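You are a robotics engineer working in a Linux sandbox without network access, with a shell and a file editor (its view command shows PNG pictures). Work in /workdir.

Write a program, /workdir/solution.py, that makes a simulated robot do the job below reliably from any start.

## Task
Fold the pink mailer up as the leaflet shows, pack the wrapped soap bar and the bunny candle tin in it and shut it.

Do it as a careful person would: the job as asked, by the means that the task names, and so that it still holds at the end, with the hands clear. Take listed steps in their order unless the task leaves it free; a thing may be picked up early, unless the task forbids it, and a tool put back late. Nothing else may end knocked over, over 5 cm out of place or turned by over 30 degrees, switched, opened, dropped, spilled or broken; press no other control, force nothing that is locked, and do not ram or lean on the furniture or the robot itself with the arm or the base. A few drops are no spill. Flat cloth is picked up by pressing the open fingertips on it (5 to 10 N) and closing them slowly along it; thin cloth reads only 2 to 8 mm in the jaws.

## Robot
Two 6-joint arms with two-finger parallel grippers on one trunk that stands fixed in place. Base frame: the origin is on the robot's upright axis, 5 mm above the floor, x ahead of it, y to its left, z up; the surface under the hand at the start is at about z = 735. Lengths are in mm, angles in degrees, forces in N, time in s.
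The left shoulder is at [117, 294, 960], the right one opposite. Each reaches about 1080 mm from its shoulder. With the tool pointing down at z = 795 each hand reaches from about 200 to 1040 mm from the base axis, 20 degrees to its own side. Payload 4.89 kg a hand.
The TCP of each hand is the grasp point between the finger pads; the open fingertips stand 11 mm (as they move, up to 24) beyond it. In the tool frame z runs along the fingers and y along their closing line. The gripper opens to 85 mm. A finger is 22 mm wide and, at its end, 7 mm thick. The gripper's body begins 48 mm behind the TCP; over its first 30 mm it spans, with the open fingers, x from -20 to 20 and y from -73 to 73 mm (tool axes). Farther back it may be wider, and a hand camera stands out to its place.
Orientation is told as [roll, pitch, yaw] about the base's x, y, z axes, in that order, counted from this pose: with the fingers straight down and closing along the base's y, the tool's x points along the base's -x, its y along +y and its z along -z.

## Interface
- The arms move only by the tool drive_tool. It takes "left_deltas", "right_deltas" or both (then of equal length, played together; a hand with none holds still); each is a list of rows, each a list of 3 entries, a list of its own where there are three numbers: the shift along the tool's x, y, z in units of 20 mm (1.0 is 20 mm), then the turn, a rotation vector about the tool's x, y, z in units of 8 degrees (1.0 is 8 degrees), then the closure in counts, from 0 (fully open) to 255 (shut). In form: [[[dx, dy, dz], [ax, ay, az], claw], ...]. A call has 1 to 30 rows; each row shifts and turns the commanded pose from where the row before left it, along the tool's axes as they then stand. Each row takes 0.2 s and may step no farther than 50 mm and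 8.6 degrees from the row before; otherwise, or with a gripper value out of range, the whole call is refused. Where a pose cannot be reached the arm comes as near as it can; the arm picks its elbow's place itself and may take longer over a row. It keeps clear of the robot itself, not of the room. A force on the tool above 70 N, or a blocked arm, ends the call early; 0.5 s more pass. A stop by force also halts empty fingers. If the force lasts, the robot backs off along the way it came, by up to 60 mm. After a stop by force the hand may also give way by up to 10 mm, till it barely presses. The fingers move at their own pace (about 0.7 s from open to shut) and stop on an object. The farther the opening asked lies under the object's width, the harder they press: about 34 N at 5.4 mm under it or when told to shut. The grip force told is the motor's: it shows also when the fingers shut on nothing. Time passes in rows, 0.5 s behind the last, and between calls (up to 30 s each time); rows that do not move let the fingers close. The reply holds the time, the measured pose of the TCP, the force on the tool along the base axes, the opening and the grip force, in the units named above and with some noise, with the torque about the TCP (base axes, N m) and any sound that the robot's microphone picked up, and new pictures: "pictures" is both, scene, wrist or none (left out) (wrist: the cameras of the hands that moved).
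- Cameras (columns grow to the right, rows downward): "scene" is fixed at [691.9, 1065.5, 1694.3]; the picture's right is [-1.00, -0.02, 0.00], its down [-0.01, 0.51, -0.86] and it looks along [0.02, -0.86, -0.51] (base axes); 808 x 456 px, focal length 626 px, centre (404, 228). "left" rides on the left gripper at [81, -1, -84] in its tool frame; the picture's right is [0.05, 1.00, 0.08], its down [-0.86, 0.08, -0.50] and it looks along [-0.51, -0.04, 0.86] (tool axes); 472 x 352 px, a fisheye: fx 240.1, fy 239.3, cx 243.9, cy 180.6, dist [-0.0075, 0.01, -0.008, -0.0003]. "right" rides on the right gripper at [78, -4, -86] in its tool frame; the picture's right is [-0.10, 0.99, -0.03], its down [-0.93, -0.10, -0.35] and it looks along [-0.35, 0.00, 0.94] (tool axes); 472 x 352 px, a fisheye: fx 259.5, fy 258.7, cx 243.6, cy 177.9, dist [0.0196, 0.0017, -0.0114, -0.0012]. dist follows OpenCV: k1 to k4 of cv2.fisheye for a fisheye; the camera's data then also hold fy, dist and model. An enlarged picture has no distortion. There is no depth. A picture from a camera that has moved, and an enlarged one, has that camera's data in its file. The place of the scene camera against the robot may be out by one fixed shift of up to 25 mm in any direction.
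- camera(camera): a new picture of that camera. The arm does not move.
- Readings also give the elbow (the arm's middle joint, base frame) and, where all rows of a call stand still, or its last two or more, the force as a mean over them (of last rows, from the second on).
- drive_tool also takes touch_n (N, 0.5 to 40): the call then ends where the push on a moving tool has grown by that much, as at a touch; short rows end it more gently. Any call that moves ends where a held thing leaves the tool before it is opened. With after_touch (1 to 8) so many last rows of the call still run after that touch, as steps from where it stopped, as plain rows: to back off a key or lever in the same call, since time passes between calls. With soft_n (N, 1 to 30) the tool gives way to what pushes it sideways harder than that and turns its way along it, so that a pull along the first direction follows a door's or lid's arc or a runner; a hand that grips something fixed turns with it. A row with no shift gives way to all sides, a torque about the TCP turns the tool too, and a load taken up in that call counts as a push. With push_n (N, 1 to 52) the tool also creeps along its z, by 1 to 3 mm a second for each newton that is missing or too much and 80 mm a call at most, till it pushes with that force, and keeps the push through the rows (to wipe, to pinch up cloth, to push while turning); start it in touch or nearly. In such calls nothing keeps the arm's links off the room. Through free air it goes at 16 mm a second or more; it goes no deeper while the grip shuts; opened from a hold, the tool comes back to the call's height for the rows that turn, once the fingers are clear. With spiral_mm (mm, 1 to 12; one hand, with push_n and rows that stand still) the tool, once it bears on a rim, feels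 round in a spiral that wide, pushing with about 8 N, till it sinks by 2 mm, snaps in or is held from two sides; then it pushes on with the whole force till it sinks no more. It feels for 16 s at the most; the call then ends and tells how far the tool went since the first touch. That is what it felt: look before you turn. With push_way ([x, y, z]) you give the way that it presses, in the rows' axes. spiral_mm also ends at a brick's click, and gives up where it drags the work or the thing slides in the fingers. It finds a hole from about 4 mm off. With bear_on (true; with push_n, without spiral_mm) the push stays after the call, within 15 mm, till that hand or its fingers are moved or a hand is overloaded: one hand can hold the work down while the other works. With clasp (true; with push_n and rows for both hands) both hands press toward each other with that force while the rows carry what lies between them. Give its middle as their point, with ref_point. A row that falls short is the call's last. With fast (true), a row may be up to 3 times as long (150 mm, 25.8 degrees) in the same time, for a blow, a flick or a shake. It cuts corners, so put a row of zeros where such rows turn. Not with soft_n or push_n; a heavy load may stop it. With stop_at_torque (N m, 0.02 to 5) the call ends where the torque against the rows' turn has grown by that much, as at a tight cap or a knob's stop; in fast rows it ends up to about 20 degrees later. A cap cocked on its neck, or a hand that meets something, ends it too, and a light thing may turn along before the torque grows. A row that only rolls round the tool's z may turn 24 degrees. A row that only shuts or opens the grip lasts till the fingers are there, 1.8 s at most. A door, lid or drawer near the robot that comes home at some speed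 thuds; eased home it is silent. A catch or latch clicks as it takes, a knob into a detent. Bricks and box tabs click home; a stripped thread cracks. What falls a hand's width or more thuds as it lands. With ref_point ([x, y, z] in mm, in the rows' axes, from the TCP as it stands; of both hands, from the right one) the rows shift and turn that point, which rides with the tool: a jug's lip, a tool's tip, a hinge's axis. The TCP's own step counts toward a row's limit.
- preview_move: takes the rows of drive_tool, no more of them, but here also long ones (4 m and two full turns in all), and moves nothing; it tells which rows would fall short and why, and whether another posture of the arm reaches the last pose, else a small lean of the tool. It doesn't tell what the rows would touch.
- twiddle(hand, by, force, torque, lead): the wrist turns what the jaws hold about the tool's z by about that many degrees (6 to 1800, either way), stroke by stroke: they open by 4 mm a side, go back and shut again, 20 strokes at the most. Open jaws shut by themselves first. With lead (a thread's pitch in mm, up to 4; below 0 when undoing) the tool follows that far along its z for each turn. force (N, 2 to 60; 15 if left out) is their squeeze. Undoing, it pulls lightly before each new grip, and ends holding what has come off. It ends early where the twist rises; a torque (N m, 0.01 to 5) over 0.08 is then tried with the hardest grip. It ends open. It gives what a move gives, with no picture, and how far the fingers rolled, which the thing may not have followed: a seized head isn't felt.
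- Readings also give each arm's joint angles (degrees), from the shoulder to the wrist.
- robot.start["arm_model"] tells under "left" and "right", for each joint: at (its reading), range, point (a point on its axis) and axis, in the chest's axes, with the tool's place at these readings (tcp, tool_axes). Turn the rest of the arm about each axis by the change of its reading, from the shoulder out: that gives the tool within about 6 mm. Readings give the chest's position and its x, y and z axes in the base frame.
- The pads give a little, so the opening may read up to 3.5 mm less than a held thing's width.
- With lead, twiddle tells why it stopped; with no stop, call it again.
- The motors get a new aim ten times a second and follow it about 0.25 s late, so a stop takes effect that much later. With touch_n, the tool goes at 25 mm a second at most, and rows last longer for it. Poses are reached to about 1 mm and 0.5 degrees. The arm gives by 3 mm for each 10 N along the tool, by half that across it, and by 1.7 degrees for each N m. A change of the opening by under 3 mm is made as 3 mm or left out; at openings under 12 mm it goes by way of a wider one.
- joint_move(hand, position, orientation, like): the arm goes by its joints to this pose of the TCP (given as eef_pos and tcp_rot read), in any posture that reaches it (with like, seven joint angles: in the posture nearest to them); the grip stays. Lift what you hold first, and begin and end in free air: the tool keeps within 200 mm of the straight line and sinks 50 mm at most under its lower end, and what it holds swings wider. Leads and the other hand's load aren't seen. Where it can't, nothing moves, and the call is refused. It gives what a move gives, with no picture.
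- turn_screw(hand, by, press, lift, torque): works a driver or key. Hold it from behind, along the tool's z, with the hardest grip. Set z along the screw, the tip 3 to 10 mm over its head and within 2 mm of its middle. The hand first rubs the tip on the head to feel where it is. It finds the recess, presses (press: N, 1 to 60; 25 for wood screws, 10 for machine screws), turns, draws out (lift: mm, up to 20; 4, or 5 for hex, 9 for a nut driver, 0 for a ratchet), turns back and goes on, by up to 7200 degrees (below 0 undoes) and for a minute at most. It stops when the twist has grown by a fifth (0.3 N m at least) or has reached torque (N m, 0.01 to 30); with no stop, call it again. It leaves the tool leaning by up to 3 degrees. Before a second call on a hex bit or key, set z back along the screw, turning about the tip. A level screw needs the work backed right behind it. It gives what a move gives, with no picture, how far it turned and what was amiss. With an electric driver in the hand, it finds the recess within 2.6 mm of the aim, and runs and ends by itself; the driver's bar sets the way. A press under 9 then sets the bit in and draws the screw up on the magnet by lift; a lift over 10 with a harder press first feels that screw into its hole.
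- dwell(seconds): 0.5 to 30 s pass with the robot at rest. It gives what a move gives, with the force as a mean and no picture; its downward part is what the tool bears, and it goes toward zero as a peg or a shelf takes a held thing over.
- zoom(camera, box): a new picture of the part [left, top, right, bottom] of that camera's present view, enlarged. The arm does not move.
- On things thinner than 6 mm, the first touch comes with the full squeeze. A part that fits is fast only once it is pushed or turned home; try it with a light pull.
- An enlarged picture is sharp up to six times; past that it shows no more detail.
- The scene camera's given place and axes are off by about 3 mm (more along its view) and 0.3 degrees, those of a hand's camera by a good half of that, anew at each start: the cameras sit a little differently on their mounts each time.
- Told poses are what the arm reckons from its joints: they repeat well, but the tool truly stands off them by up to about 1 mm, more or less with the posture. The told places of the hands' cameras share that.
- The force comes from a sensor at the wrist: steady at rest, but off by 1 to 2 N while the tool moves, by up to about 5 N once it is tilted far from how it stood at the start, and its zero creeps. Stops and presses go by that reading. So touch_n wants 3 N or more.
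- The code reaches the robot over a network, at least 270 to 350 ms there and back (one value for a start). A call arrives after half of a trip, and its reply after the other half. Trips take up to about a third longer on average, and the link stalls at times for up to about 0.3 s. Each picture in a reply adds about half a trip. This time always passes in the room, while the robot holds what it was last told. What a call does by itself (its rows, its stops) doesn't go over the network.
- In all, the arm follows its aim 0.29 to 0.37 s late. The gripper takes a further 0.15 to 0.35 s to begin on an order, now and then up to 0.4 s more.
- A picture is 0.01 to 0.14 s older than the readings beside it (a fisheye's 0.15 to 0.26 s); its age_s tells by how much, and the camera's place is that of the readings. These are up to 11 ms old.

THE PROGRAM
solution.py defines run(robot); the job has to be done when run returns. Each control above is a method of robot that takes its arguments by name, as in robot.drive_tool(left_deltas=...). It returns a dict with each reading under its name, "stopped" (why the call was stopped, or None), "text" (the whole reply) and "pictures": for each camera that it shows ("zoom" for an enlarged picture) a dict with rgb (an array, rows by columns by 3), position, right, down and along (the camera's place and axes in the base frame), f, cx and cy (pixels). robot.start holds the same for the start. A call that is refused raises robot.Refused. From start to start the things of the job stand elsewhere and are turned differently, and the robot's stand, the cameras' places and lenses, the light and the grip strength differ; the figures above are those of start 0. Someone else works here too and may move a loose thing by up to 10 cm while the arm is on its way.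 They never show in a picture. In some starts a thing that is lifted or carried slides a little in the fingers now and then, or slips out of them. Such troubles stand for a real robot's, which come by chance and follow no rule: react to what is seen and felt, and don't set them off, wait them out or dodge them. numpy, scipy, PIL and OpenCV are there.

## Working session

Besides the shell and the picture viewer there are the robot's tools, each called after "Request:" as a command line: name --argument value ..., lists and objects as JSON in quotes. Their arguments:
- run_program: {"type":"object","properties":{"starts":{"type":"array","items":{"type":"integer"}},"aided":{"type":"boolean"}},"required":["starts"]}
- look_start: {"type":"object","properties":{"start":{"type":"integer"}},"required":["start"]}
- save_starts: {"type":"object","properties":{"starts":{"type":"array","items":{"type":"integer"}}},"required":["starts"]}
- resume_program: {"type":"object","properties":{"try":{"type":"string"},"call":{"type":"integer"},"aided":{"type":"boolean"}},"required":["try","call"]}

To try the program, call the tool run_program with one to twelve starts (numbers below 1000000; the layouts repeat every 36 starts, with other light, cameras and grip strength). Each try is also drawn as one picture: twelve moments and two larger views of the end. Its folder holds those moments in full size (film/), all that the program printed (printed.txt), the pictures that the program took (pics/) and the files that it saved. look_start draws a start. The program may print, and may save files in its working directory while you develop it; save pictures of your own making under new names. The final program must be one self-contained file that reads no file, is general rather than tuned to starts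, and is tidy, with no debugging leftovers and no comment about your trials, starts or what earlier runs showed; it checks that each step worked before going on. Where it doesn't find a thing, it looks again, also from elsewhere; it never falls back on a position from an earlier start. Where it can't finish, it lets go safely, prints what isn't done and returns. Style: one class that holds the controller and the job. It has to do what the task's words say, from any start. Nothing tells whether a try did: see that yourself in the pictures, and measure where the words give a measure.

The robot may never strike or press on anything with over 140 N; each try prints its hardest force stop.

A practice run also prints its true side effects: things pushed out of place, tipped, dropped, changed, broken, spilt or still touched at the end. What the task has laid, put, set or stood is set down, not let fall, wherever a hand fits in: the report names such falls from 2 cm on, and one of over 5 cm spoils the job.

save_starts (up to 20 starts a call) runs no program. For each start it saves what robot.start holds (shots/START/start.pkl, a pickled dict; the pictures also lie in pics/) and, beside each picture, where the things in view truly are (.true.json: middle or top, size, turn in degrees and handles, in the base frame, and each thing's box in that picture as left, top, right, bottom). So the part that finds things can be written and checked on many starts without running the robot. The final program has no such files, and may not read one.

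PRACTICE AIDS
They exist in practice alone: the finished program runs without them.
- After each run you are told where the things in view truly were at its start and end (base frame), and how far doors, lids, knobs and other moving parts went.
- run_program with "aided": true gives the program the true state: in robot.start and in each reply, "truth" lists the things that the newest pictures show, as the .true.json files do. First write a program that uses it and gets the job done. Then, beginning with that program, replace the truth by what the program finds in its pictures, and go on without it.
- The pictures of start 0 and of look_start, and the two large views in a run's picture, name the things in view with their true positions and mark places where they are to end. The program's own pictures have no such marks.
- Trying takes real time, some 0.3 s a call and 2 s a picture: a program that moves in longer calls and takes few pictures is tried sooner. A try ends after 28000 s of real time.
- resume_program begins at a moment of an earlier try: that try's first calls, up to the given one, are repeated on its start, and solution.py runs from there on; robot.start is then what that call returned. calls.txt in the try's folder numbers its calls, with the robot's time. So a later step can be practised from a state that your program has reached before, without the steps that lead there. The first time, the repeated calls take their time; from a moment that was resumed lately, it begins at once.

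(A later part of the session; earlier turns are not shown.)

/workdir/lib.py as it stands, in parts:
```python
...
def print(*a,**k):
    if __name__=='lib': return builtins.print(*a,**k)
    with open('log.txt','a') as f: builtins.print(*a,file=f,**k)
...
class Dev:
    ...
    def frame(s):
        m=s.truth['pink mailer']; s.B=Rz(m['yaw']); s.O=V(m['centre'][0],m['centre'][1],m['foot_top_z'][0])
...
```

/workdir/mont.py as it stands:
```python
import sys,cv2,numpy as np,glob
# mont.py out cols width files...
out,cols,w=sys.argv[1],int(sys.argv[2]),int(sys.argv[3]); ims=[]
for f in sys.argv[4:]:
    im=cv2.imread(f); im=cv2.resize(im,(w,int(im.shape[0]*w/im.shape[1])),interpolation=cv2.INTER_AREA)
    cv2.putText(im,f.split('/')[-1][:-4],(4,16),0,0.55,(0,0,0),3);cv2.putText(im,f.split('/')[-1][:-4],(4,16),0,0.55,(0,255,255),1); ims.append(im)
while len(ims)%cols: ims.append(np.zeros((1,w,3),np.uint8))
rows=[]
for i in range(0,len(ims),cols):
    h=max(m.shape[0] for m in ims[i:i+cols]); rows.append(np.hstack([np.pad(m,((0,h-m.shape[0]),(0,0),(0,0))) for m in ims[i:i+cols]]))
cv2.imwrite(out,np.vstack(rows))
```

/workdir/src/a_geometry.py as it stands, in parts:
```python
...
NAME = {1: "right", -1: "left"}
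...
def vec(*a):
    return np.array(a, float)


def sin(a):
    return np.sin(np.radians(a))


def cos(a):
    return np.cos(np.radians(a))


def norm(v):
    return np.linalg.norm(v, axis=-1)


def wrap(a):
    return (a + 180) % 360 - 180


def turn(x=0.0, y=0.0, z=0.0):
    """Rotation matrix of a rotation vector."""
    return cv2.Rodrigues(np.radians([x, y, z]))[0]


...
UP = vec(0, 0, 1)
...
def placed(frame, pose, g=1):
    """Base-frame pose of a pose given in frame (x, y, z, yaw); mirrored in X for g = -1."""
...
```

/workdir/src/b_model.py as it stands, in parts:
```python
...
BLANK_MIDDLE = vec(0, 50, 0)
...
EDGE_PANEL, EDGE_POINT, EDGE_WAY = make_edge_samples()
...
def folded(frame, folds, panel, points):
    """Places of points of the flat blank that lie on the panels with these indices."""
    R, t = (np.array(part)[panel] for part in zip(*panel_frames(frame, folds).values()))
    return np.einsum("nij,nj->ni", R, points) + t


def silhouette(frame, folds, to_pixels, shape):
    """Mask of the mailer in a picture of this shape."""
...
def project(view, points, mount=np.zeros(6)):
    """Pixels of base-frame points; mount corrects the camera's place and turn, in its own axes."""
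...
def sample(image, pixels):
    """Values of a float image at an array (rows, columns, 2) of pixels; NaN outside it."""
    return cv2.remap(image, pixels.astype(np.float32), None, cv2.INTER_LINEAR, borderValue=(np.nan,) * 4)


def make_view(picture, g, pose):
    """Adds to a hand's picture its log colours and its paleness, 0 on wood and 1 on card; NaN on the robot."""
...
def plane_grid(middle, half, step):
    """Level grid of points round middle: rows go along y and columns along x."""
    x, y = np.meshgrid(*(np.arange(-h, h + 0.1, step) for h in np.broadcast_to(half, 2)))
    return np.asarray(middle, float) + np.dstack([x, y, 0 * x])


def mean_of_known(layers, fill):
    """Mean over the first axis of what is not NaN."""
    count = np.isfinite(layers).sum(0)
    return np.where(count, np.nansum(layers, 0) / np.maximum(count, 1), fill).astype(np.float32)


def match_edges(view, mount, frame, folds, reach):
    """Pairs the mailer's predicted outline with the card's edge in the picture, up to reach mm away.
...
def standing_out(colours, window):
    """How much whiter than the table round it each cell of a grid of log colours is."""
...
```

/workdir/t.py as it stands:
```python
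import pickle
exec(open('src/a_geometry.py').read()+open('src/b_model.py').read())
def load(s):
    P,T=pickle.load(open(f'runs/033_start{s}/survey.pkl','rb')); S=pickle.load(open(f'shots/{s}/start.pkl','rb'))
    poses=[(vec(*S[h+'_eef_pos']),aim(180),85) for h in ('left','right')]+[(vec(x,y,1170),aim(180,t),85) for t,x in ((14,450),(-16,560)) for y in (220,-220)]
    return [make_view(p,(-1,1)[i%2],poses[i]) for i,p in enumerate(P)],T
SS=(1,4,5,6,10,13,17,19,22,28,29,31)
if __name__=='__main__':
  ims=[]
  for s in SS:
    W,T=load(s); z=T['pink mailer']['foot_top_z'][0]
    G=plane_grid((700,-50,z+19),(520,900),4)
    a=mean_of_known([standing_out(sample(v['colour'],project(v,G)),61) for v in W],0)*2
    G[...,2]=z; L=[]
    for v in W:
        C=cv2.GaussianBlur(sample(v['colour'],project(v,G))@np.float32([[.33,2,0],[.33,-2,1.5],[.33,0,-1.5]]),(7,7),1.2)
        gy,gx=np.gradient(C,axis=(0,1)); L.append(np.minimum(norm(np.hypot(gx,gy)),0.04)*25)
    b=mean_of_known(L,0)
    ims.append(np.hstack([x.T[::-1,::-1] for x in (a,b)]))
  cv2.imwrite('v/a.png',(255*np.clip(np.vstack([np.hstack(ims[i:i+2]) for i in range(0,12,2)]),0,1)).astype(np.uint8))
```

View /workdir/v/a.png

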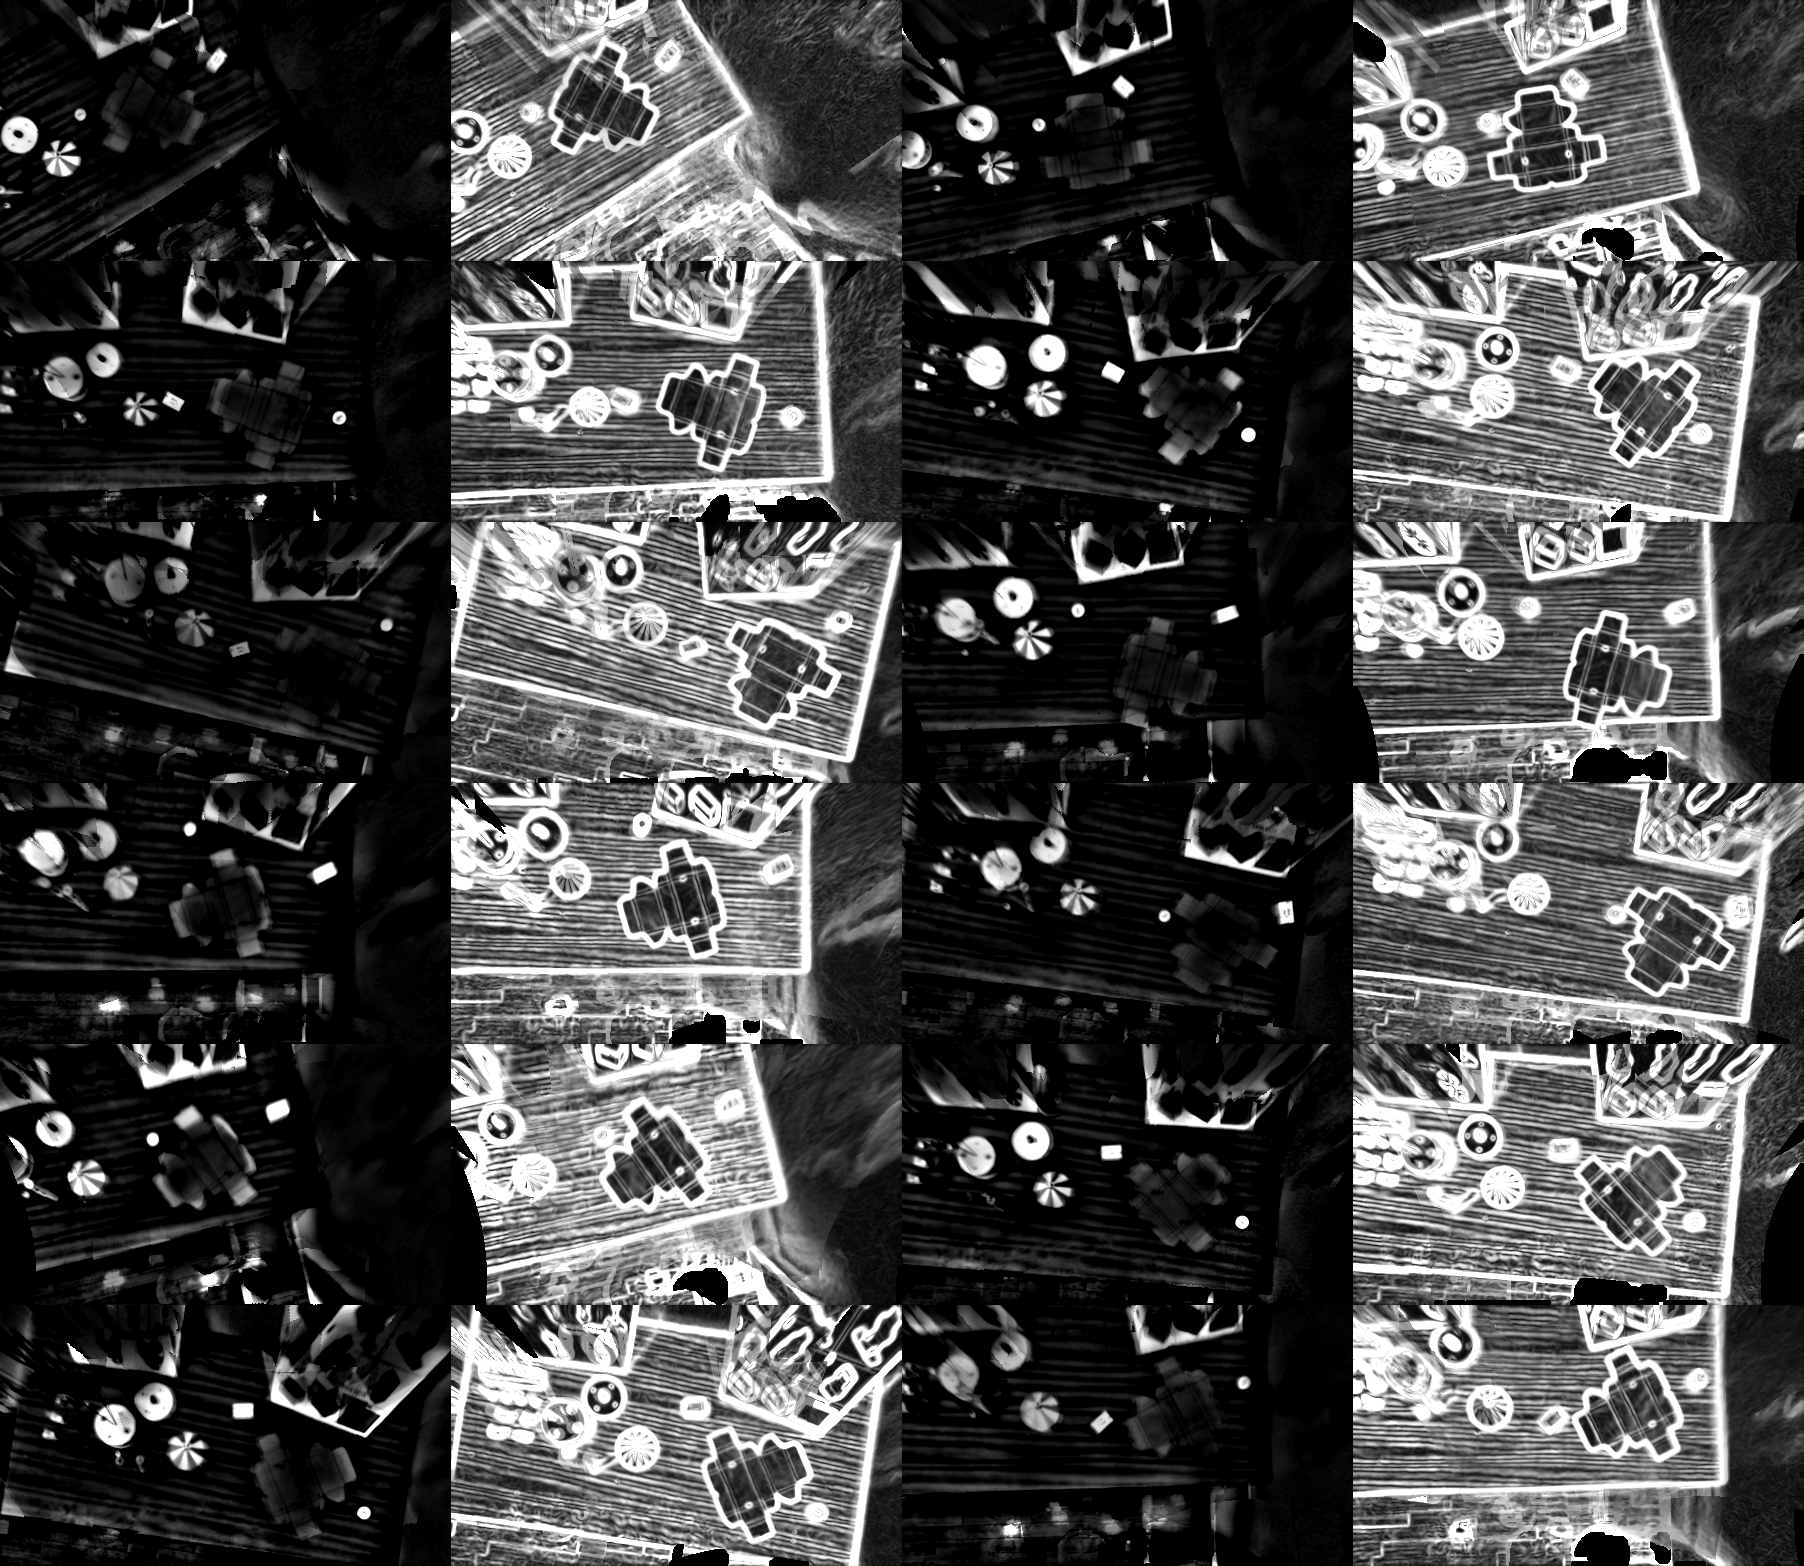

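```bash
cd /workdir && cat >> src/b_model.py <<'E'
def outline_of(name, length, width, n=48):
    """Points round the top of the soap or the tin, and their outward normals."""
    angle = (np.arange(n) + 0.5) * 360 / n
    circle = np.column_stack([cos(angle), sin(angle), 0 * angle])
    if name == "tin":
        return circle * width / 2, circle
    square = circle / np.abs(circle).max(1, keepdims=True)
    return square * vec(length, width, 0) / 2, np.trunc(square * 1.001)


def white_blobs(white, grid):
    """Compact white patches of a level grid, as (middle, yaw, length, width, share of that box filled)."""
    step = grid[0, 1, 0] - grid[0, 0, 0]
    smooth = cv2.GaussianBlur(white, (0, 0), 12 / step)
    closed = ndimage.grey_closing(white, size=2 * round(4 / step) + 1)
    peaks = (smooth == ndimage.maximum_filter(smooth, round(70 / step))) & (smooth > 0.08)
    blobs = []
    for peak in map(tuple, np.argwhere(peaks)):
        labels = ndimage.label(ndimage.binary_fill_holes(closed > 0.62 * smooth[peak]))[0]
        cells = grid[labels == labels[peak]][:, :2]
        if labels[peak] and 800 < len(cells) * step ** 2 < 8000:
            middle, (a, b), yaw = cv2.minAreaRect(cells.astype(np.float32))
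            a, b = a + step / 2, b + step / 2
            blobs.append((vec(*middle), yaw + 90 * (b > a), max(a, b), min(a, b), len(cells) * step ** 2 / (a * b)))
    return blobs


E
cat > src/e_see.py <<'E'
    # ------------------------------------------------------------ seeing

    def photo(self, g):
        picture = self.robot.camera(camera=NAME[g])["pictures"][NAME[g]]
        return make_view(picture, g, self.measured(g))

    def seen(self, view, layer, points):
        return sample(view[layer], project(view, points, self.mount[view["hand"]]))

    def fit(self, views, free=(), reach=(12, 5, 2.5), level=False, calibrate=False):
        """Fits the mailer's frame and the folds named in free to the outline in the views.

        With level the table's height is fitted too, with calibrate the cameras' mounts.
        Returns the share of the outline in sight that agrees with the model.
        """
        start = np.r_[self.frame, self.mount[1], self.mount[-1], [self.folds.get(name, 0) for name in free]]
        spread = np.r_[30, 30, 20 * level, 10, np.tile([2, 2, 2, 0.2, 0.2, 0.2], 2) * calibrate, [12] * len(free)]
        loose = spread > 0

        def adopt(x):
            state = start.copy()
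            state[loose] += x[1:] * spread[loose]
            self.frame, self.mount = state[:4], {1: state[4:10], -1: state[10:16]}
            self.folds.update(zip(free, state[16:]))

        def misses(x):
            adopt(x)
            points = folded(self.frame, self.folds, EDGE_PANEL, EDGE_POINT)
            return np.concatenate([
                ((partners - project(view, points[index], self.mount[view["hand"]])) * normal).sum(1)
                - 0.3 * x[0] * norm(normal) for view, (index, partners, normal, _) in zip(views, matches)])

        def cost(x):
            miss = misses(x)
            return np.r_[0.8 * miss / np.sqrt(1 + np.abs(miss) * 4 / limit), x]

        best = np.zeros(1 + loose.sum())
        for limit in reach:
            matches = [match_edges(view, self.mount[view["hand"]], self.frame, self.folds, limit) for view in views]
            best = least_squares(cost, best, max_nfev=10).x
            adopt(best)
        return (np.abs(misses(best)) < 0.8 * reach[-1]).sum() / max(40, sum(match[3] for match in matches))

    def search(self, views, middle, half, yaws):
        """Sets the frame to where the mailer's shape covers the pale part of the views best."""
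        step = 5
        grid = plane_grid((*middle[:2], self.frame[2]), np.add(half, 320), step)
        pale = mean_of_known([np.clip(self.seen(view, "pale", grid), 0, 1) for view in views], 0.5) - 0.5
        eye = views[-1]["position"] - vec(*middle[:2], self.frame[2])

        def shadow(points):
            return (eye + (points - eye) * eye[2] / np.maximum(eye[2] - points[:, 2:], 30))[:, :2] / step + 64

        found = []
        for yaw in yaws:
            shape = silhouette(vec(0, 0, 0, yaw), self.folds, shadow, (129, 129))
            pattern = 2.0 * shape - cv2.dilate(shape, np.ones((13, 13)))
            _, score, _, at = cv2.minMaxLoc(cv2.matchTemplate(pale, pattern.astype(np.float32), cv2.TM_CCORR))
            found.append((score, *grid[at[1] + 64, at[0] + 64], yaw))
        self.frame = vec(*max(found)[1:])

    def find_table(self, views):
        """Finds the table's front right corner as a frame: x runs to the back and y to the left."""
        middle = placed(self.frame, (BLANK_MIDDLE, np.eye(3)))[0]
        grid = plane_grid(middle, 1100, 4)
        mix = np.float32([[0.33, 2, 0], [0.33, -2, 1.5], [0.33, 0, -1.5]])
        layers = [cv2.GaussianBlur(self.seen(view, "colour", grid) @ mix, (9, 9), 2) for view in views]
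        slopes = [mean_of_known([np.gradient(layer, axis=axis) for layer in layers], 0) for axis in (1, 0)]

        def strongest_line(azimuth, distances, extent):
            normal, along = vec(cos(azimuth), sin(azimuth)), vec(-sin(azimuth), cos(azimuth))
            cells = (1100 - distances[:, None, None] * normal + np.arange(*extent, 8)[:, None] * along) / 4
            across = sum(k * np.nan_to_num(sample(slope, cells)) for k, slope in zip(normal, slopes))
            strength = norm(np.median(across, 1))
            return strength.max(), distances[strength.argmax()] * normal

        corners = []
        for yaw in np.arange(-42, 42, 0.5):
            front = strongest_line(yaw, np.arange(80, 560, 2), (-300, 600))
            right = strongest_line(yaw + 90, np.arange(200, 800, 2), (-400, 150))
            corners.append((front[0] * right[0], *(middle[:2] - front[1] - right[1]), middle[2], yaw))
        self.table = vec(*max(corners)[1:])

    def find_items(self, views, middle, half, step):
        """Notes the places of the soap and the tin in this part of the table; returns those it saw."""
        grid = plane_grid((*middle[:2], self.frame[2] + 19), half, step)
        window = 2 * round(120 / step) + 1
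        white = mean_of_known([standing_out(self.seen(view, "colour", grid), window) for view in views], 0)
        blobs = [blob for blob in white_blobs(white, grid) if self.on_table(blob[0]).min() > 10]
        found = []
        for name, (length, width, height, fill) in ITEMS.items():
            unlike = [np.hypot(np.hypot(b[2] / length - 1, b[3] / width - 1), b[4] - fill)
                      + norm(b[0] - middle[:2]) / 5000 for b in blobs]
            if blobs and min(unlike) < 0.36:
                place, yaw = blobs.pop(np.argmin(unlike))[:2]
                self.items[name] = vec(*place, self.frame[2], yaw)
                found.append(name)
        return found

    def map_things(self, views):
        """Carves a map of how high the other things on the table may stand."""
        grid = plane_grid((*MAP_MIDDLE, self.frame[2]), MAP_HALF, MAP_STEP)
        layers = []
        for view in views:
            mount = self.mount[view["hand"]]
            mailer = silhouette(self.frame, self.folds, lambda q: project(view, q, mount), view["pale"].shape)
            layers.append(view["pale"] * (cv2.dilate(mailer, np.ones((9, 9))) == 0))
        standing = self.on_table(grid).min(-1) > 20
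        for place in self.items.values():
            standing &= norm(grid - place[:3]) > 55
        self.heights = np.zeros(standing.shape)
        for height in range(0, 360, 30):
            points = grid + UP * height
            pale = np.fmin.reduce([sample(layer, project(view, points, self.mount[view["hand"]]))
                                   for layer, view in zip(layers, views)])
            standing &= ndimage.binary_opening(ndimage.binary_fill_holes(pale > 0.5), np.ones((2, 2)))
            self.heights += 30 * standing
        solid = np.arange(0, 700, MAP_STEP)[:, None, None] < self.heights
        solid[0, 0, 0] = True
        self.distances = (ndimage.distance_transform_edt(~solid) - 0.5) * MAP_STEP

    def on_table(self, points):
        """How far points are from the table's front edge and from its right edge."""
        return (points[..., :2] - self.table[:2]) @ turn(z=self.table[3])[:2, :2]

E
cat > t2.py <<'E'
from t import *
import time
np.set_printoptions(precision=1,suppress=True,linewidth=200)
ITEMS={"tin":(52,52,18,0.8),"soap":(81,51,21,0.93)}
MAP_MIDDLE,MAP_HALF,MAP_STEP=(700,0),(600,1000),10
exec('class J:\n'+open('src/e_see.py').read())
def true_frame(T):
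    m=T['pink mailer']; return vec(*m['centre'][:2],m['foot_top_z'][0],m['yaw'])
ims=[]
for s in SS:
    W,T=load(s); j=J(); j.frame=vec(700,0,740,0); j.mount={1:np.zeros(6),-1:np.zeros(6)}; j.folds={}; j.items={}; t0=time.time()
    j.search(W,(700,-50),(330,700),range(0,360,5)); a=j.frame-true_frame(T)
    q=j.fit(W,reach=(25,12,5),level=True); t1=time.time()
    j.find_table(W); f=j.find_items(W,j.frame,700,4); j.map_things(W)
    e=j.frame-true_frame(T); e[3]=wrap(e[3])
    print(s,e,'%.2f'%q,j.table,[(j.items[n][:2]-T[k]['centre'][:2]) for n,k in (('tin','bunny candle tin'),('soap','wrapped soap bar')) if n in f],'%.1f %.1f'%(t1-t0,time.time()-t1))
    G=plane_grid((700,0,j.frame[2]),(600,1000),3.333)
    im=np.exp(mean_of_known([j.seen(v,'colour',G) for v in W],0))[...,::-1].copy()
    im[abs(j.on_table(G)).min(-1)<2]=(0,255,0)
    h=cv2.resize(j.heights,im.shape[1::-1],interpolation=0); im[h>0]=cv2.applyColorMap((h*.7).astype(np.uint8),2)[h>0]
    ims.append(im.transpose(1,0,2)[::-1,::-1]); pickle.dump(j.__dict__,open(f'/tmp/j{s}.pkl','wb'))
cv2.imwrite('v/a.png',np.clip(np.vstack([np.hstack(ims[i:i+3]) for i in range(0,12,3)]),0,255).astype(np.uint8))
E
python3 t2.py
```

```text
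1 [ 3.3 -1.  -2.7 -0. ] 0.89 [ 773.2 -346.3  738.3   32.5] [array([  76.9, -434.2]), array([  8.7, 219.8])] 0.7 1.7
4 [ 1.7 -0.6 -5.6  0.4] 0.95 [ 456.4 -526.5  725.4   14. ] [array([1.7, 2.4]), array([3.7, 0.4])] 0.6 1.7
5 [ 1.4 -3.2 -4.6 -0.4] 0.95 [ 347.6 -660.5  740.4    2.5] [array([ 0.4, -6.2]), array([3.6, 2.2])] 0.6 1.5
6 [ 0.1 -2.5 -0.7 -0.2] 0.99 [ 188.1 -645.4  733.3   -7.5] [array([ 0.1, -1.5]), array([-2.3, -0.3])] 0.6 1.4
10 [ 1.2 -3.7 -1.3 -0.5] 0.99 [ 265.4 -739.6  745.7  -13. ] [array([ 1.2, -4.7]), array([ 1. , -1.1])] 0.6 1.5
13 [ 2.3 -2.8 -6.1 -0.1] 0.94 [ 443.5 -607.   736.9    2.5] [array([-181.7, -458.8]), array([ 3.5, -4.4])] 0.6 2.0
17 [ 1.8 -1.4 -2.2  0.2] 0.99 [ 471.9 -572.4  743.8    0. ] [array([-1.2,  0.6]), array([0. , 1.2])] 0.6 2.2
19 [-2.3 -3.6 -0.7 -0.2] 0.97 [ 268.8 -713.8  746.3   -7.5] [array([-254.9, -241.8]), array([-175.6,   73.9])] 0.7 1.6
22 [ 1.6 -0.6 -0.8 -0.3] 0.91 [ 602.8 -478.8  738.2   14. ] [array([-249.4, -171.6]), array([0.5, 0.1])] 0.8 1.9
28 [ 3.5 -2.8 -4.8 -0.1] 0.96 [ 212.5 -639.3  741.2   -5. ] [array([ 2.5, -3.8]), array([ -77.5, -112.8])] 0.7 1.8
29 [-2.1 -2.5 -3.8  0.2] 0.92 [ 149.5 -756.   742.2   -8. ] [array([-4.1, -3.5]), array([-0.1,  0.5])] 0.7 2.0
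31 [ 1.  -0.7 -4.9  0.4] 0.96 [ 512.6 -633.3  743.1    2. ] [array([ 0. , -1.7]), array([ 230.6, -262.9])] 0.6 2.0
```

View /workdir/v/a.png

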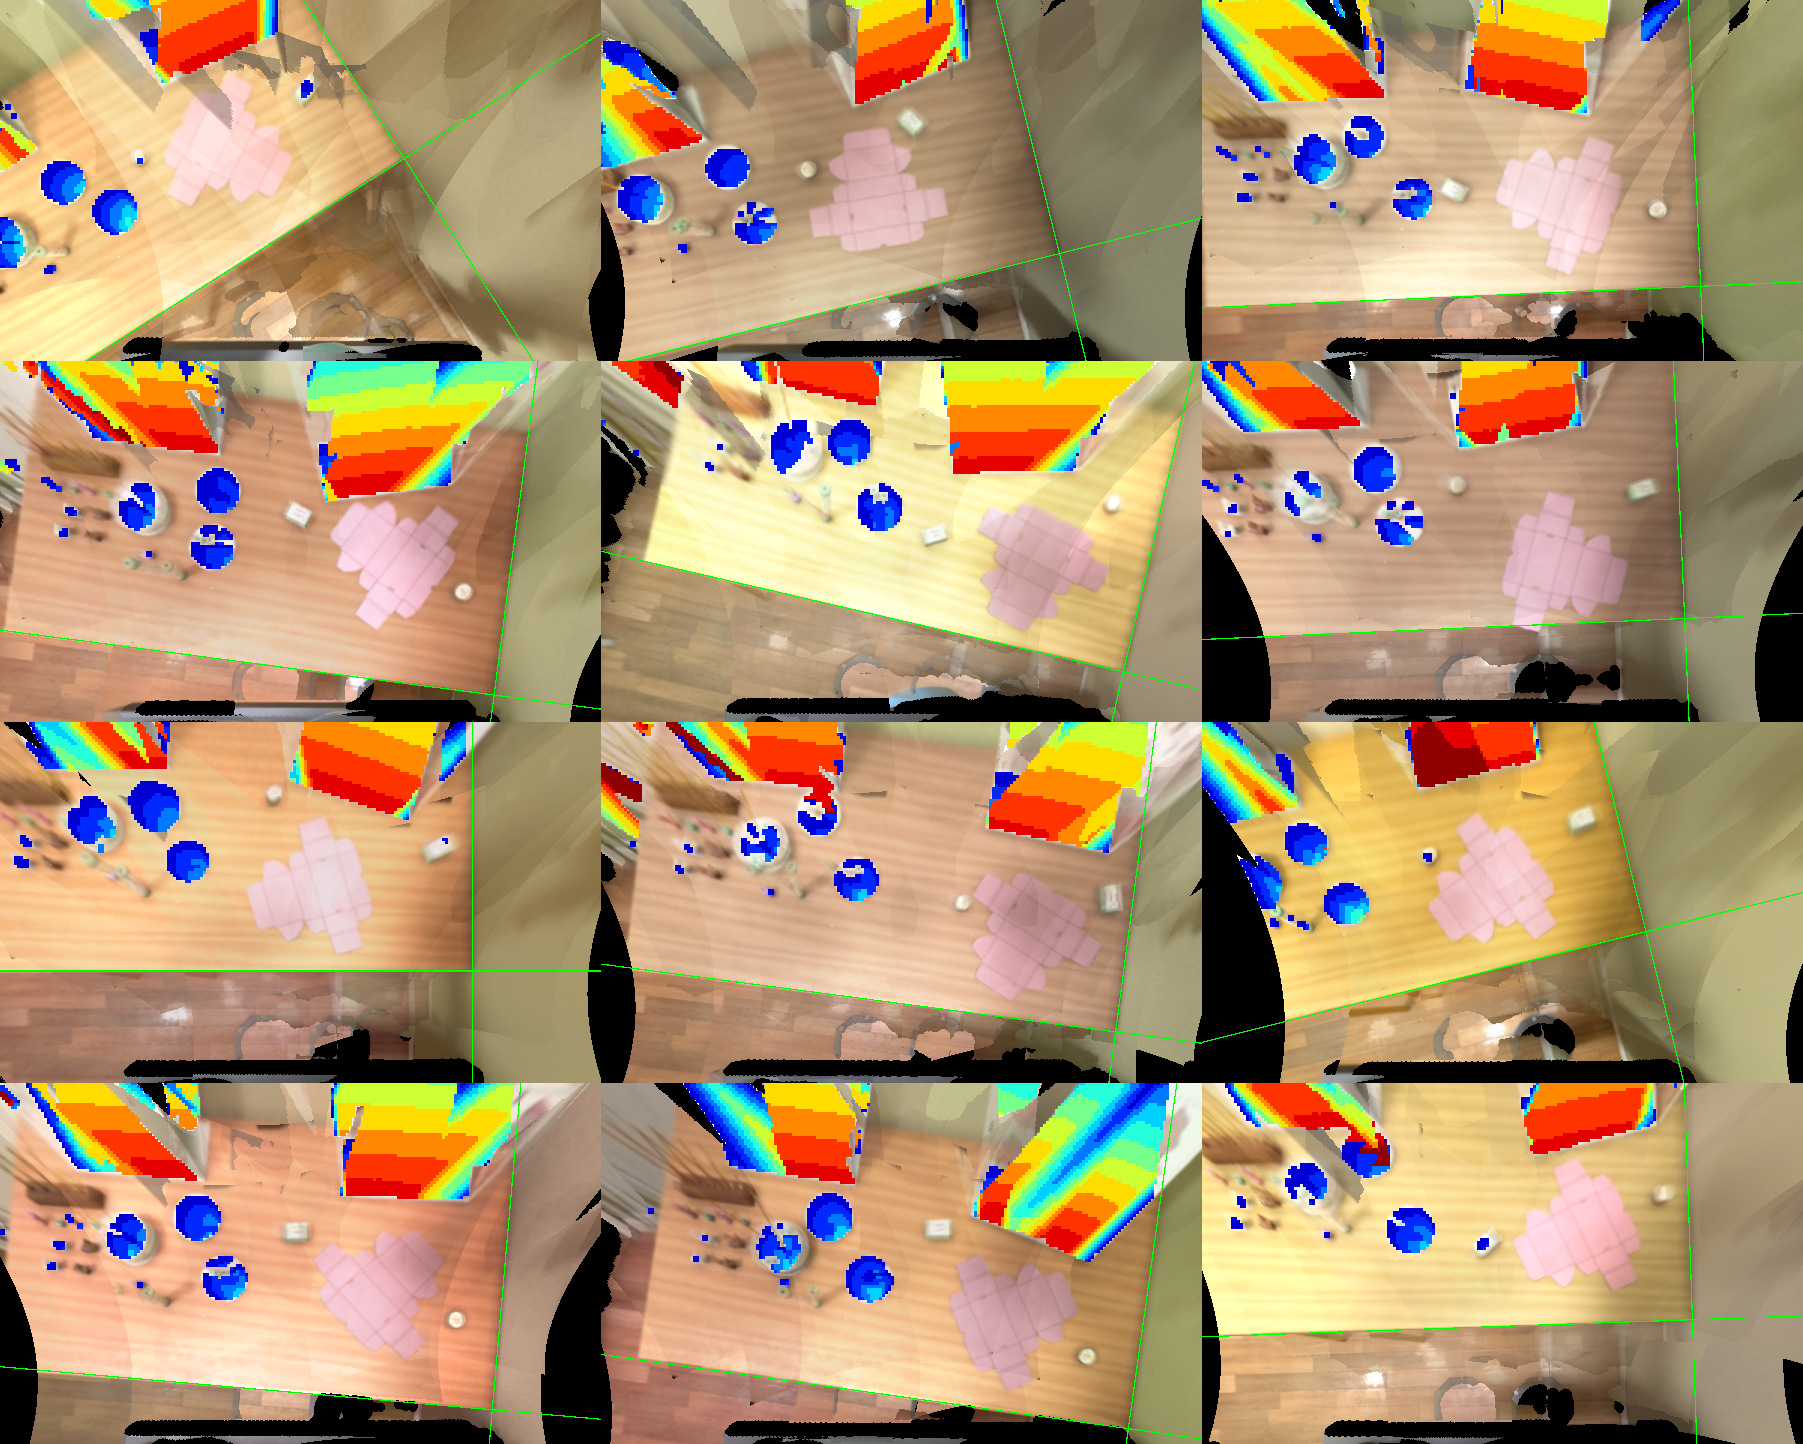

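```bash
cd /workdir && python3 - <<'E'
s=open('src/e_see.py').read()
s=s.replace('''        white = mean_of_known([standing_out(self.seen(view, "colour", grid), window) for view in views], 0)
''','''        white = mean_of_known([standing_out(self.seen(self.without_mailer(view), "colour", grid), window)
                               for view in views], 0)
''')
a=s.index('        layers = []\n        for view in views:\n            mount'); b=s.index('        standing = self.on_table')
s=s[:a]+'''        views = [self.without_mailer(view) for view in views]
        for view in views:
            view["thing"] = np.float32(np.maximum(view["pale"] / 0.45, standing_out(view["colour"], 121) / 0.1))
'''+s[b:]
a=s.index('            points = grid + UP * height'); b=s.index('            self.heights += 30')
s=s[:a]+'''            thing = np.fmin.reduce([self.seen(view, "thing", grid + UP * height) for view in views]) > 1
            standing &= ndimage.binary_opening(ndimage.binary_fill_holes(thing), np.ones((3, 3)))
'''+s[b:]
s=s.replace('''np.float32(np.maximum(view["pale"] / 0.45, standing_out(view["colour"], 121) / 0.1))''','''np.maximum(view["pale"] / 0.55, standing_out(view["colour"], 121) / 0.12)
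            view["thing"] = cv2.dilate(np.nan_to_num(thing).astype(np.float32), np.ones((5, 5))) + 0 * view["pale"]''').replace('view["thing"] = np.maximum','thing = np.maximum')
s=s.replace('''    def fit(self''','''    def mailer_mask(self, view, folds):
        return silhouette(self.frame, folds, lambda q: project(view, q, self.mount[view["hand"]]), view["pale"].shape)

    def without_mailer(self, view):
        blank = np.where(cv2.dilate(self.mailer_mask(view, self.folds), np.ones((9, 9))), np.float32("nan"), 0)
        return dict(view, pale=view["pale"] + blank, colour=view["colour"] + blank[..., None])

    def fit(self''')
s=s.replace("+ norm(b[0] - middle[:2]) / 5000 for b","+ norm(b[0] - middle[:2]) / 4000 + 0.02 / b[5] for b").replace("< 0.36","< 0.5").replace("0.3 * x[0]","0.5 * x[0]")
open('src/e_see.py','w').write(s)
s=open('src/b_model.py').read()
s=s.replace('''            blobs.append((vec(*middle), yaw + 90 * (b > a), max(a, b), min(a, b), len(cells) * step ** 2 / (a * b)))''','''            filled = len(cells) * step ** 2 / (a * b)
            blobs.append((vec(*middle), yaw + 90 * (b > a), max(a, b), min(a, b), filled, smooth[peak]))''').replace("share of that box filled)","share of that box filled, contrast)")
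open('src/b_model.py','w').write(s)
E
sed -i 's/level=True)/level=True,calibrate=True)/' t2.py; python3 t2.py; python3 mont.py v/a.png 1 1200 v/a.png
```

```text
1 [ 1.6 -0.   4.9 -0.1] 0.95 [ 765.8 -340.5  745.9   32. ] [array([-0.4, -0. ]), array([0.5, 1. ])] 1.1 2.2
4 [-1.6  0.2  5.1  0.4] 1.00 [ 453.5 -519.4  736.1   14. ] [array([-1.6,  1.2]), array([-2.3,  3.2])] 1.1 1.9
5 [ 0.9 -1.8  3.8 -0.2] 0.99 [ 350.6 -650.9  748.8    2.5] [array([-2.1,  1.2]), array([ 1.1, -0.4])] 1.0 2.2
6 [-1.5 -1.5  6.6 -0.4] 0.99 [ 189.  -642.7  740.6   -7.5] [array([-1.5,  1.5]), array([-3.9, -0.9])] 1.0 2.2
10 [-0.2 -2.   2.9 -0.6] 1.00 [ 266.9 -734.3  749.9  -13. ] [array([-4.2, -3. ]), array([-0.6, -0.8])] 0.9 1.9
13 [-0.6 -1.7  6.7 -0.1] 1.00 [ 442.3 -597.8  749.7    2.5] [array([-0.6, -3.7]), array([-3.2,  0.1])] 1.0 2.1
17 [-0.4 -1.7  6.3  0.1] 0.99 [ 473.7 -568.7  752.3    0. ] [array([-1. , -2.5]), array([-3.8,  2.1])] 0.9 2.1
19 [-4.  -2.4  4.3 -0. ] 1.00 [ 271.8 -713.8  751.3   -7. ] [array([-4. , -0.4]), array([-3.5, -0.9])] 1.0 2.0
22 [-6.3 -0.1  8.8 -0.4] 1.00 [ 597.9 -473.4  747.8   14. ] [array([-5.3,  0.9]), array([-10.9,   2.4])] 1.1 1.8
28 [ 1.1 -1.7  2.9  0. ] 1.00 [ 214.7 -632.6  748.9   -5. ] [array([0.1, 1.3]), array([ 0.1, -1.7])] 1.0 2.0
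29 [ 0.3 -0.4  4.2  0.3] 1.00 [ 151.7 -743.   750.2   -8.5] [array([0.3, 2.6]), array([-1.7,  0.6])] 0.9 2.1
31 [-2.9 -2.2  2.2  0.5] 1.00 [ 510.5 -634.8  750.2    2. ] [array([-3.9, -1.2]), array([-4.9, -0.2])] 0.9 2.2
```

View /workdir/v/a.png

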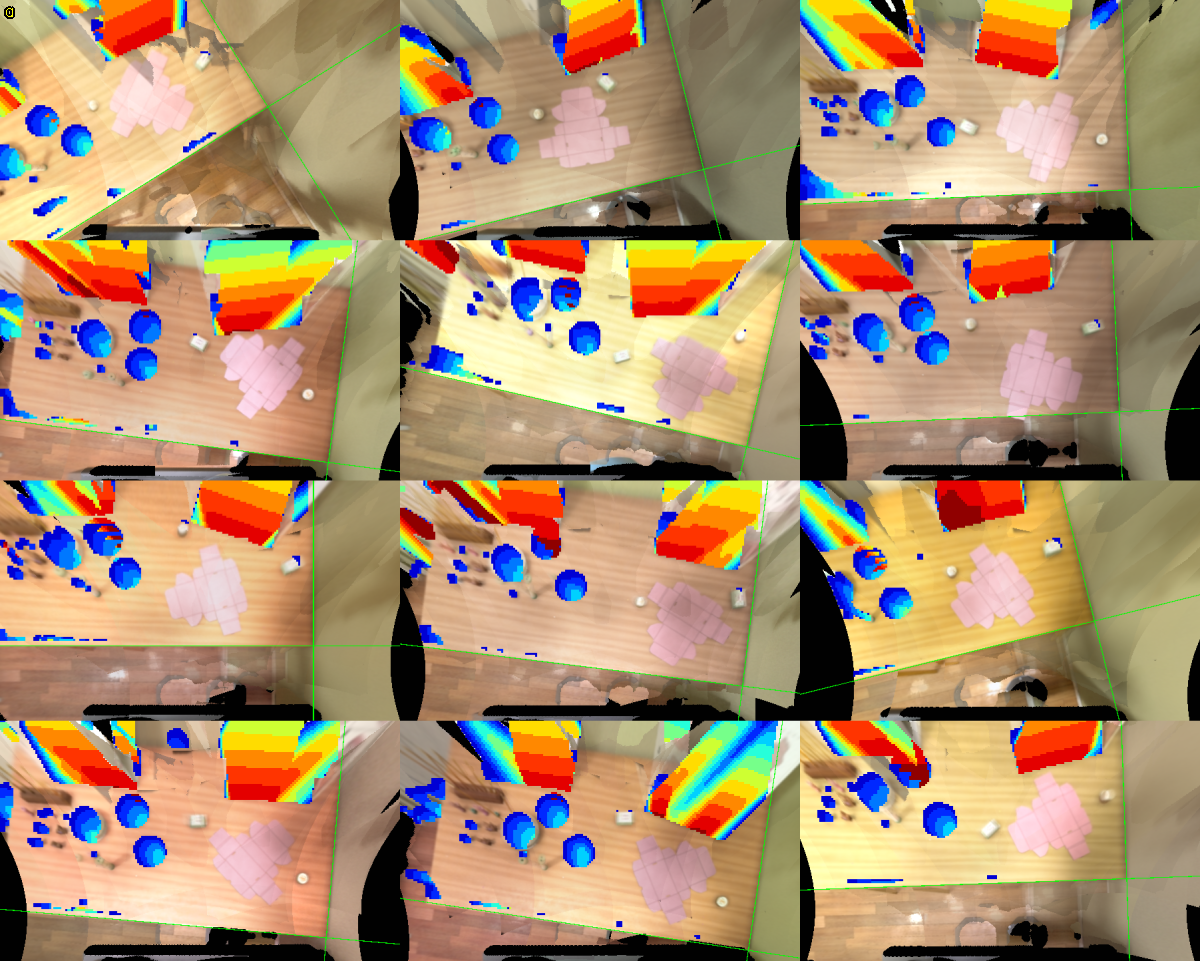

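```bash
cd /workdir && python3 - <<'E'
s=open('src/e_see.py').read()
a=s.index('    def map_things'); b=s.index('        solid = np.arange')
s=s[:a]+'''    def map_things(self, views):
        """Maps how high the other things may stand: pale ones by carving, the rest by edges across the grain."""
        views = [self.without_mailer(view) for view in views]
        fine = plane_grid((*MAP_MIDDLE, self.frame[2]), MAP_HALF, MAP_STEP / 2)
        grid = fine[::2, ::2]
        open_table = (self.on_table(grid) > 70).all(-1)
        for place in self.items.values():
            open_table &= norm(grid - place[:3]) > 90
        slopes = self.colour_slopes(views, fine)
        crossing = norm(cos(self.table[3]) * slopes[1] - sin(self.table[3]) * slopes[0])
        busy = open_table & (cv2.GaussianBlur(np.minimum(crossing, 0.02), (0, 0), 2.5)[::2, ::2] > 0.011)
        standing = open_table.copy()
        self.heights = np.zeros(standing.shape)
        for height in range(0, 360, 30):
            pale = np.fmin.reduce([self.seen(view, "pale", grid + UP * height) for view in views]) > 0.5
            pale = ndimage.binary_fill_holes(ndimage.binary_closing(pale, iterations=2))
            standing &= ndimage.binary_opening(pale, np.ones((2, 2)))
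            self.heights += 30 * standing
        busy &= ~ndimage.binary_dilation(self.heights > 0, np.ones((3, 3)), iterations=4)
        self.heights[ndimage.binary_opening(busy, np.ones((3, 3)))] = 130
'''+s[b:]
a=s.index('        grid = plane_grid(middle, 1100, 4)'); b=s.index('        def strongest_line')
s=s[:a]+'''        slopes = self.colour_slopes(views, plane_grid(middle, 1100, 4))

'''+s[b:]
s=s.replace('''    def find_table''','''    def colour_slopes(self, views, grid):
        """Change of brightness and hue from cell to cell of a level grid, along x and along y."""
        mix = np.float32([[0.33, 2, 0], [0.33, -2, 1.5], [0.33, 0, -1.5]])
        layers = [cv2.GaussianBlur(self.seen(view, "colour", grid) @ mix, (7, 7), 1.5) for view in views]
        return [mean_of_known([np.gradient(layer, axis=axis) for layer in layers], 0) for axis in (1, 0)]

    def find_table''')
open('src/e_see.py','w').write(s)
E
sed -i 's/level=True,calibrate=True)/level=True)/' t2.py; python3 t2.py | cut -c1-150; python3 mont.py v/a.png 1 1200 v/a.png
```

```text
1 [ 3.3 -1.  -2.7 -0. ] 0.89 [ 773.2 -346.3  738.3   32.5] [array([3.9, 0.8]), array([ 2.3, -1. ])] 0.8 2.6
4 [ 1.8 -0.6 -5.6  0.4] 0.95 [ 456.4 -526.5  725.4   14. ] [array([1.8, 2.4]), array([3.8, 0.4])] 0.8 2.3
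5 [ 1.4 -3.2 -4.7 -0.4] 0.95 [ 347.6 -660.5  740.3    2.5] [array([ 0.4, -6.2]), array([3.6, 2.2])] 0.7 2.2
6 [ 0.1 -2.5 -0.7 -0.2] 0.99 [ 195.  -649.8  733.3   -7. ] [array([ 0.1, -1.5]), array([-1.5, -0.7])] 0.7 2.2
10 [ 1.2 -3.7 -1.3 -0.5] 0.99 [ 267.3 -740.   745.7  -13. ] [array([ 1.2, -4.7]), array([ 1. , -1.1])] 0.6 2.1
13 [ 2.3 -2.8 -6.1 -0.1] 0.94 [ 443.5 -607.1  736.9    2.5] [array([5.3, 2.2]), array([ 3.5, -4.4])] 0.7 2.6
17 [ 1.8 -1.4 -2.2  0.2] 0.99 [ 471.9 -572.4  743.8    0. ] [array([-1.2,  0.6]), array([0. , 1.2])] 0.6 2.4
19 [-2.3 -3.6 -0.7 -0.2] 0.97 [ 271.3 -716.6  746.3   -7. ] [array([-1.3, -2.6]), array([-0.7, -2.9])] 0.7 2.1
22 [ 1.6 -0.6 -0.8 -0.3] 0.91 [ 602.8 -478.8  738.2   14. ] [array([2.6, 0.4]), array([0.5, 0.1])] 0.7 2.3
28 [ 3.5 -2.8 -4.8 -0.1] 0.96 [ 212.5 -639.3  741.2   -5. ] [array([ 2.5, -3.8]), array([ 4.5, -0.8])] 0.7 2.3
29 [-2.1 -2.5 -3.8  0.2] 0.92 [ 142.1 -752.2  742.2   -8.5] [array([-4.1, -3.5]), array([-2.1,  0.5])] 0.6 2.4
31 [ 1.  -0.7 -4.9  0.4] 0.96 [ 512.6 -635.3  743.1    2. ] [array([ 0. , -1.7]), array([1.9, 3.1])] 0.8 2.4
```

View /workdir/v/a.png

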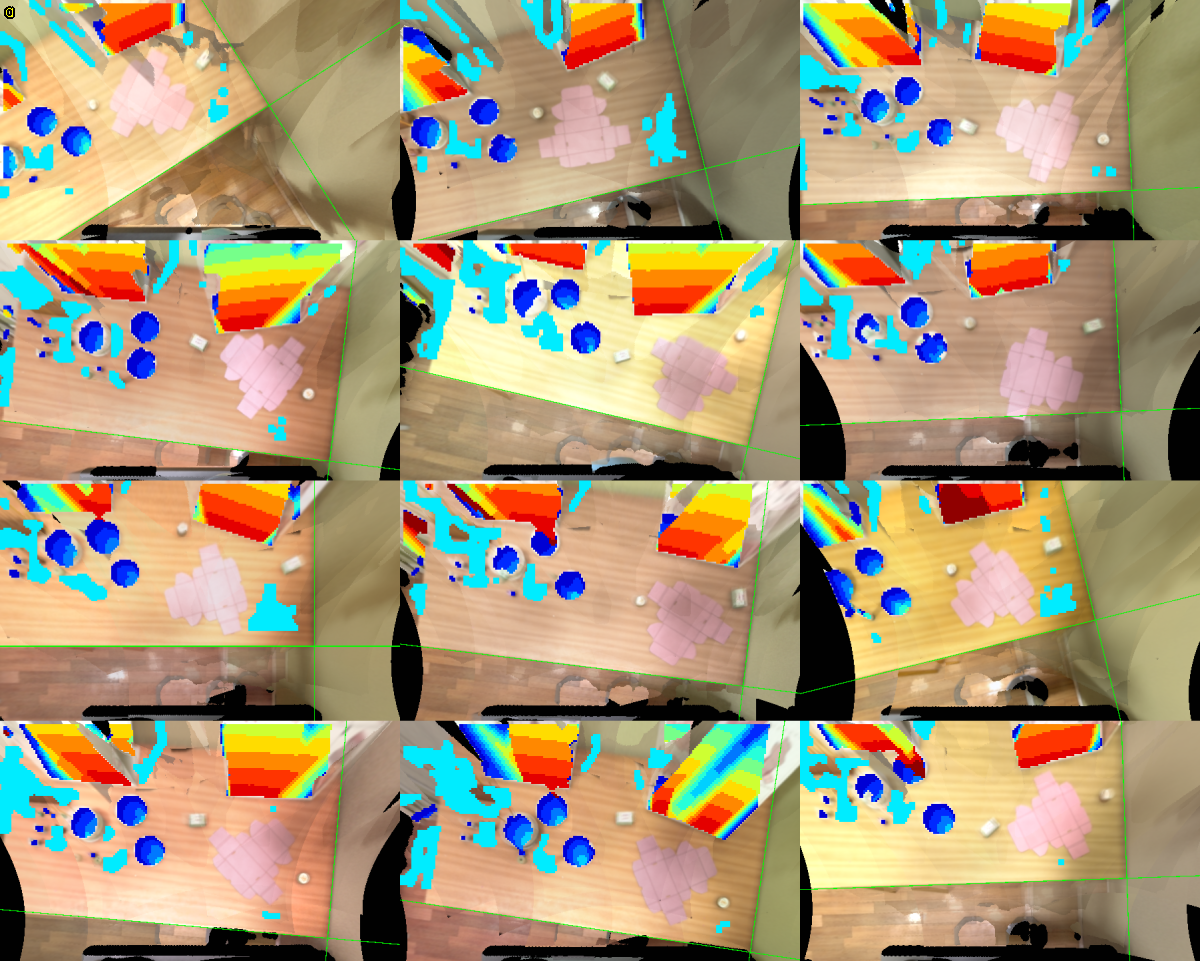

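```bash
cd /workdir && python3 - <<'E'
s=open('src/e_see.py').read()
a=s.index('        slopes = self.colour_slopes(views, fine)'); b=s.index('        standing = open_table.copy')
s=s[:a]+'''        hues = [self.seen(view, "colour", grid) @ vec(1, -1, 0) for view in views]
        odd = np.fmin.reduce([np.abs(hue - np.nanmedian(hue[open_table])) for hue in hues]) > 0.13
'''+s[b:]
s=s.replace('''        fine = plane_grid((*MAP_MIDDLE, self.frame[2]), MAP_HALF, MAP_STEP / 2)
        grid = fine[::2, ::2]
''','''        grid = plane_grid((*MAP_MIDDLE, self.frame[2]), MAP_HALF, MAP_STEP)
''')
a=s.index('        busy &= ~'); b=s.index('        solid = np.arange')
s=s[:a]+'''        odd &= open_table & ~ndimage.binary_dilation(self.heights > 0, np.ones((3, 3)), iterations=3)
        self.heights[odd] = 130
'''+s[b:]
s=s.replace("pale ones by carving, the rest by edges across the grain","pale ones are carved, those of an odd hue count as tall")
open('src/e_see.py','w').write(s)
E
python3 t2.py >/dev/null; python3 mont.py v/a.png 1 1400 v/a.png
```

```text
(no output)
```

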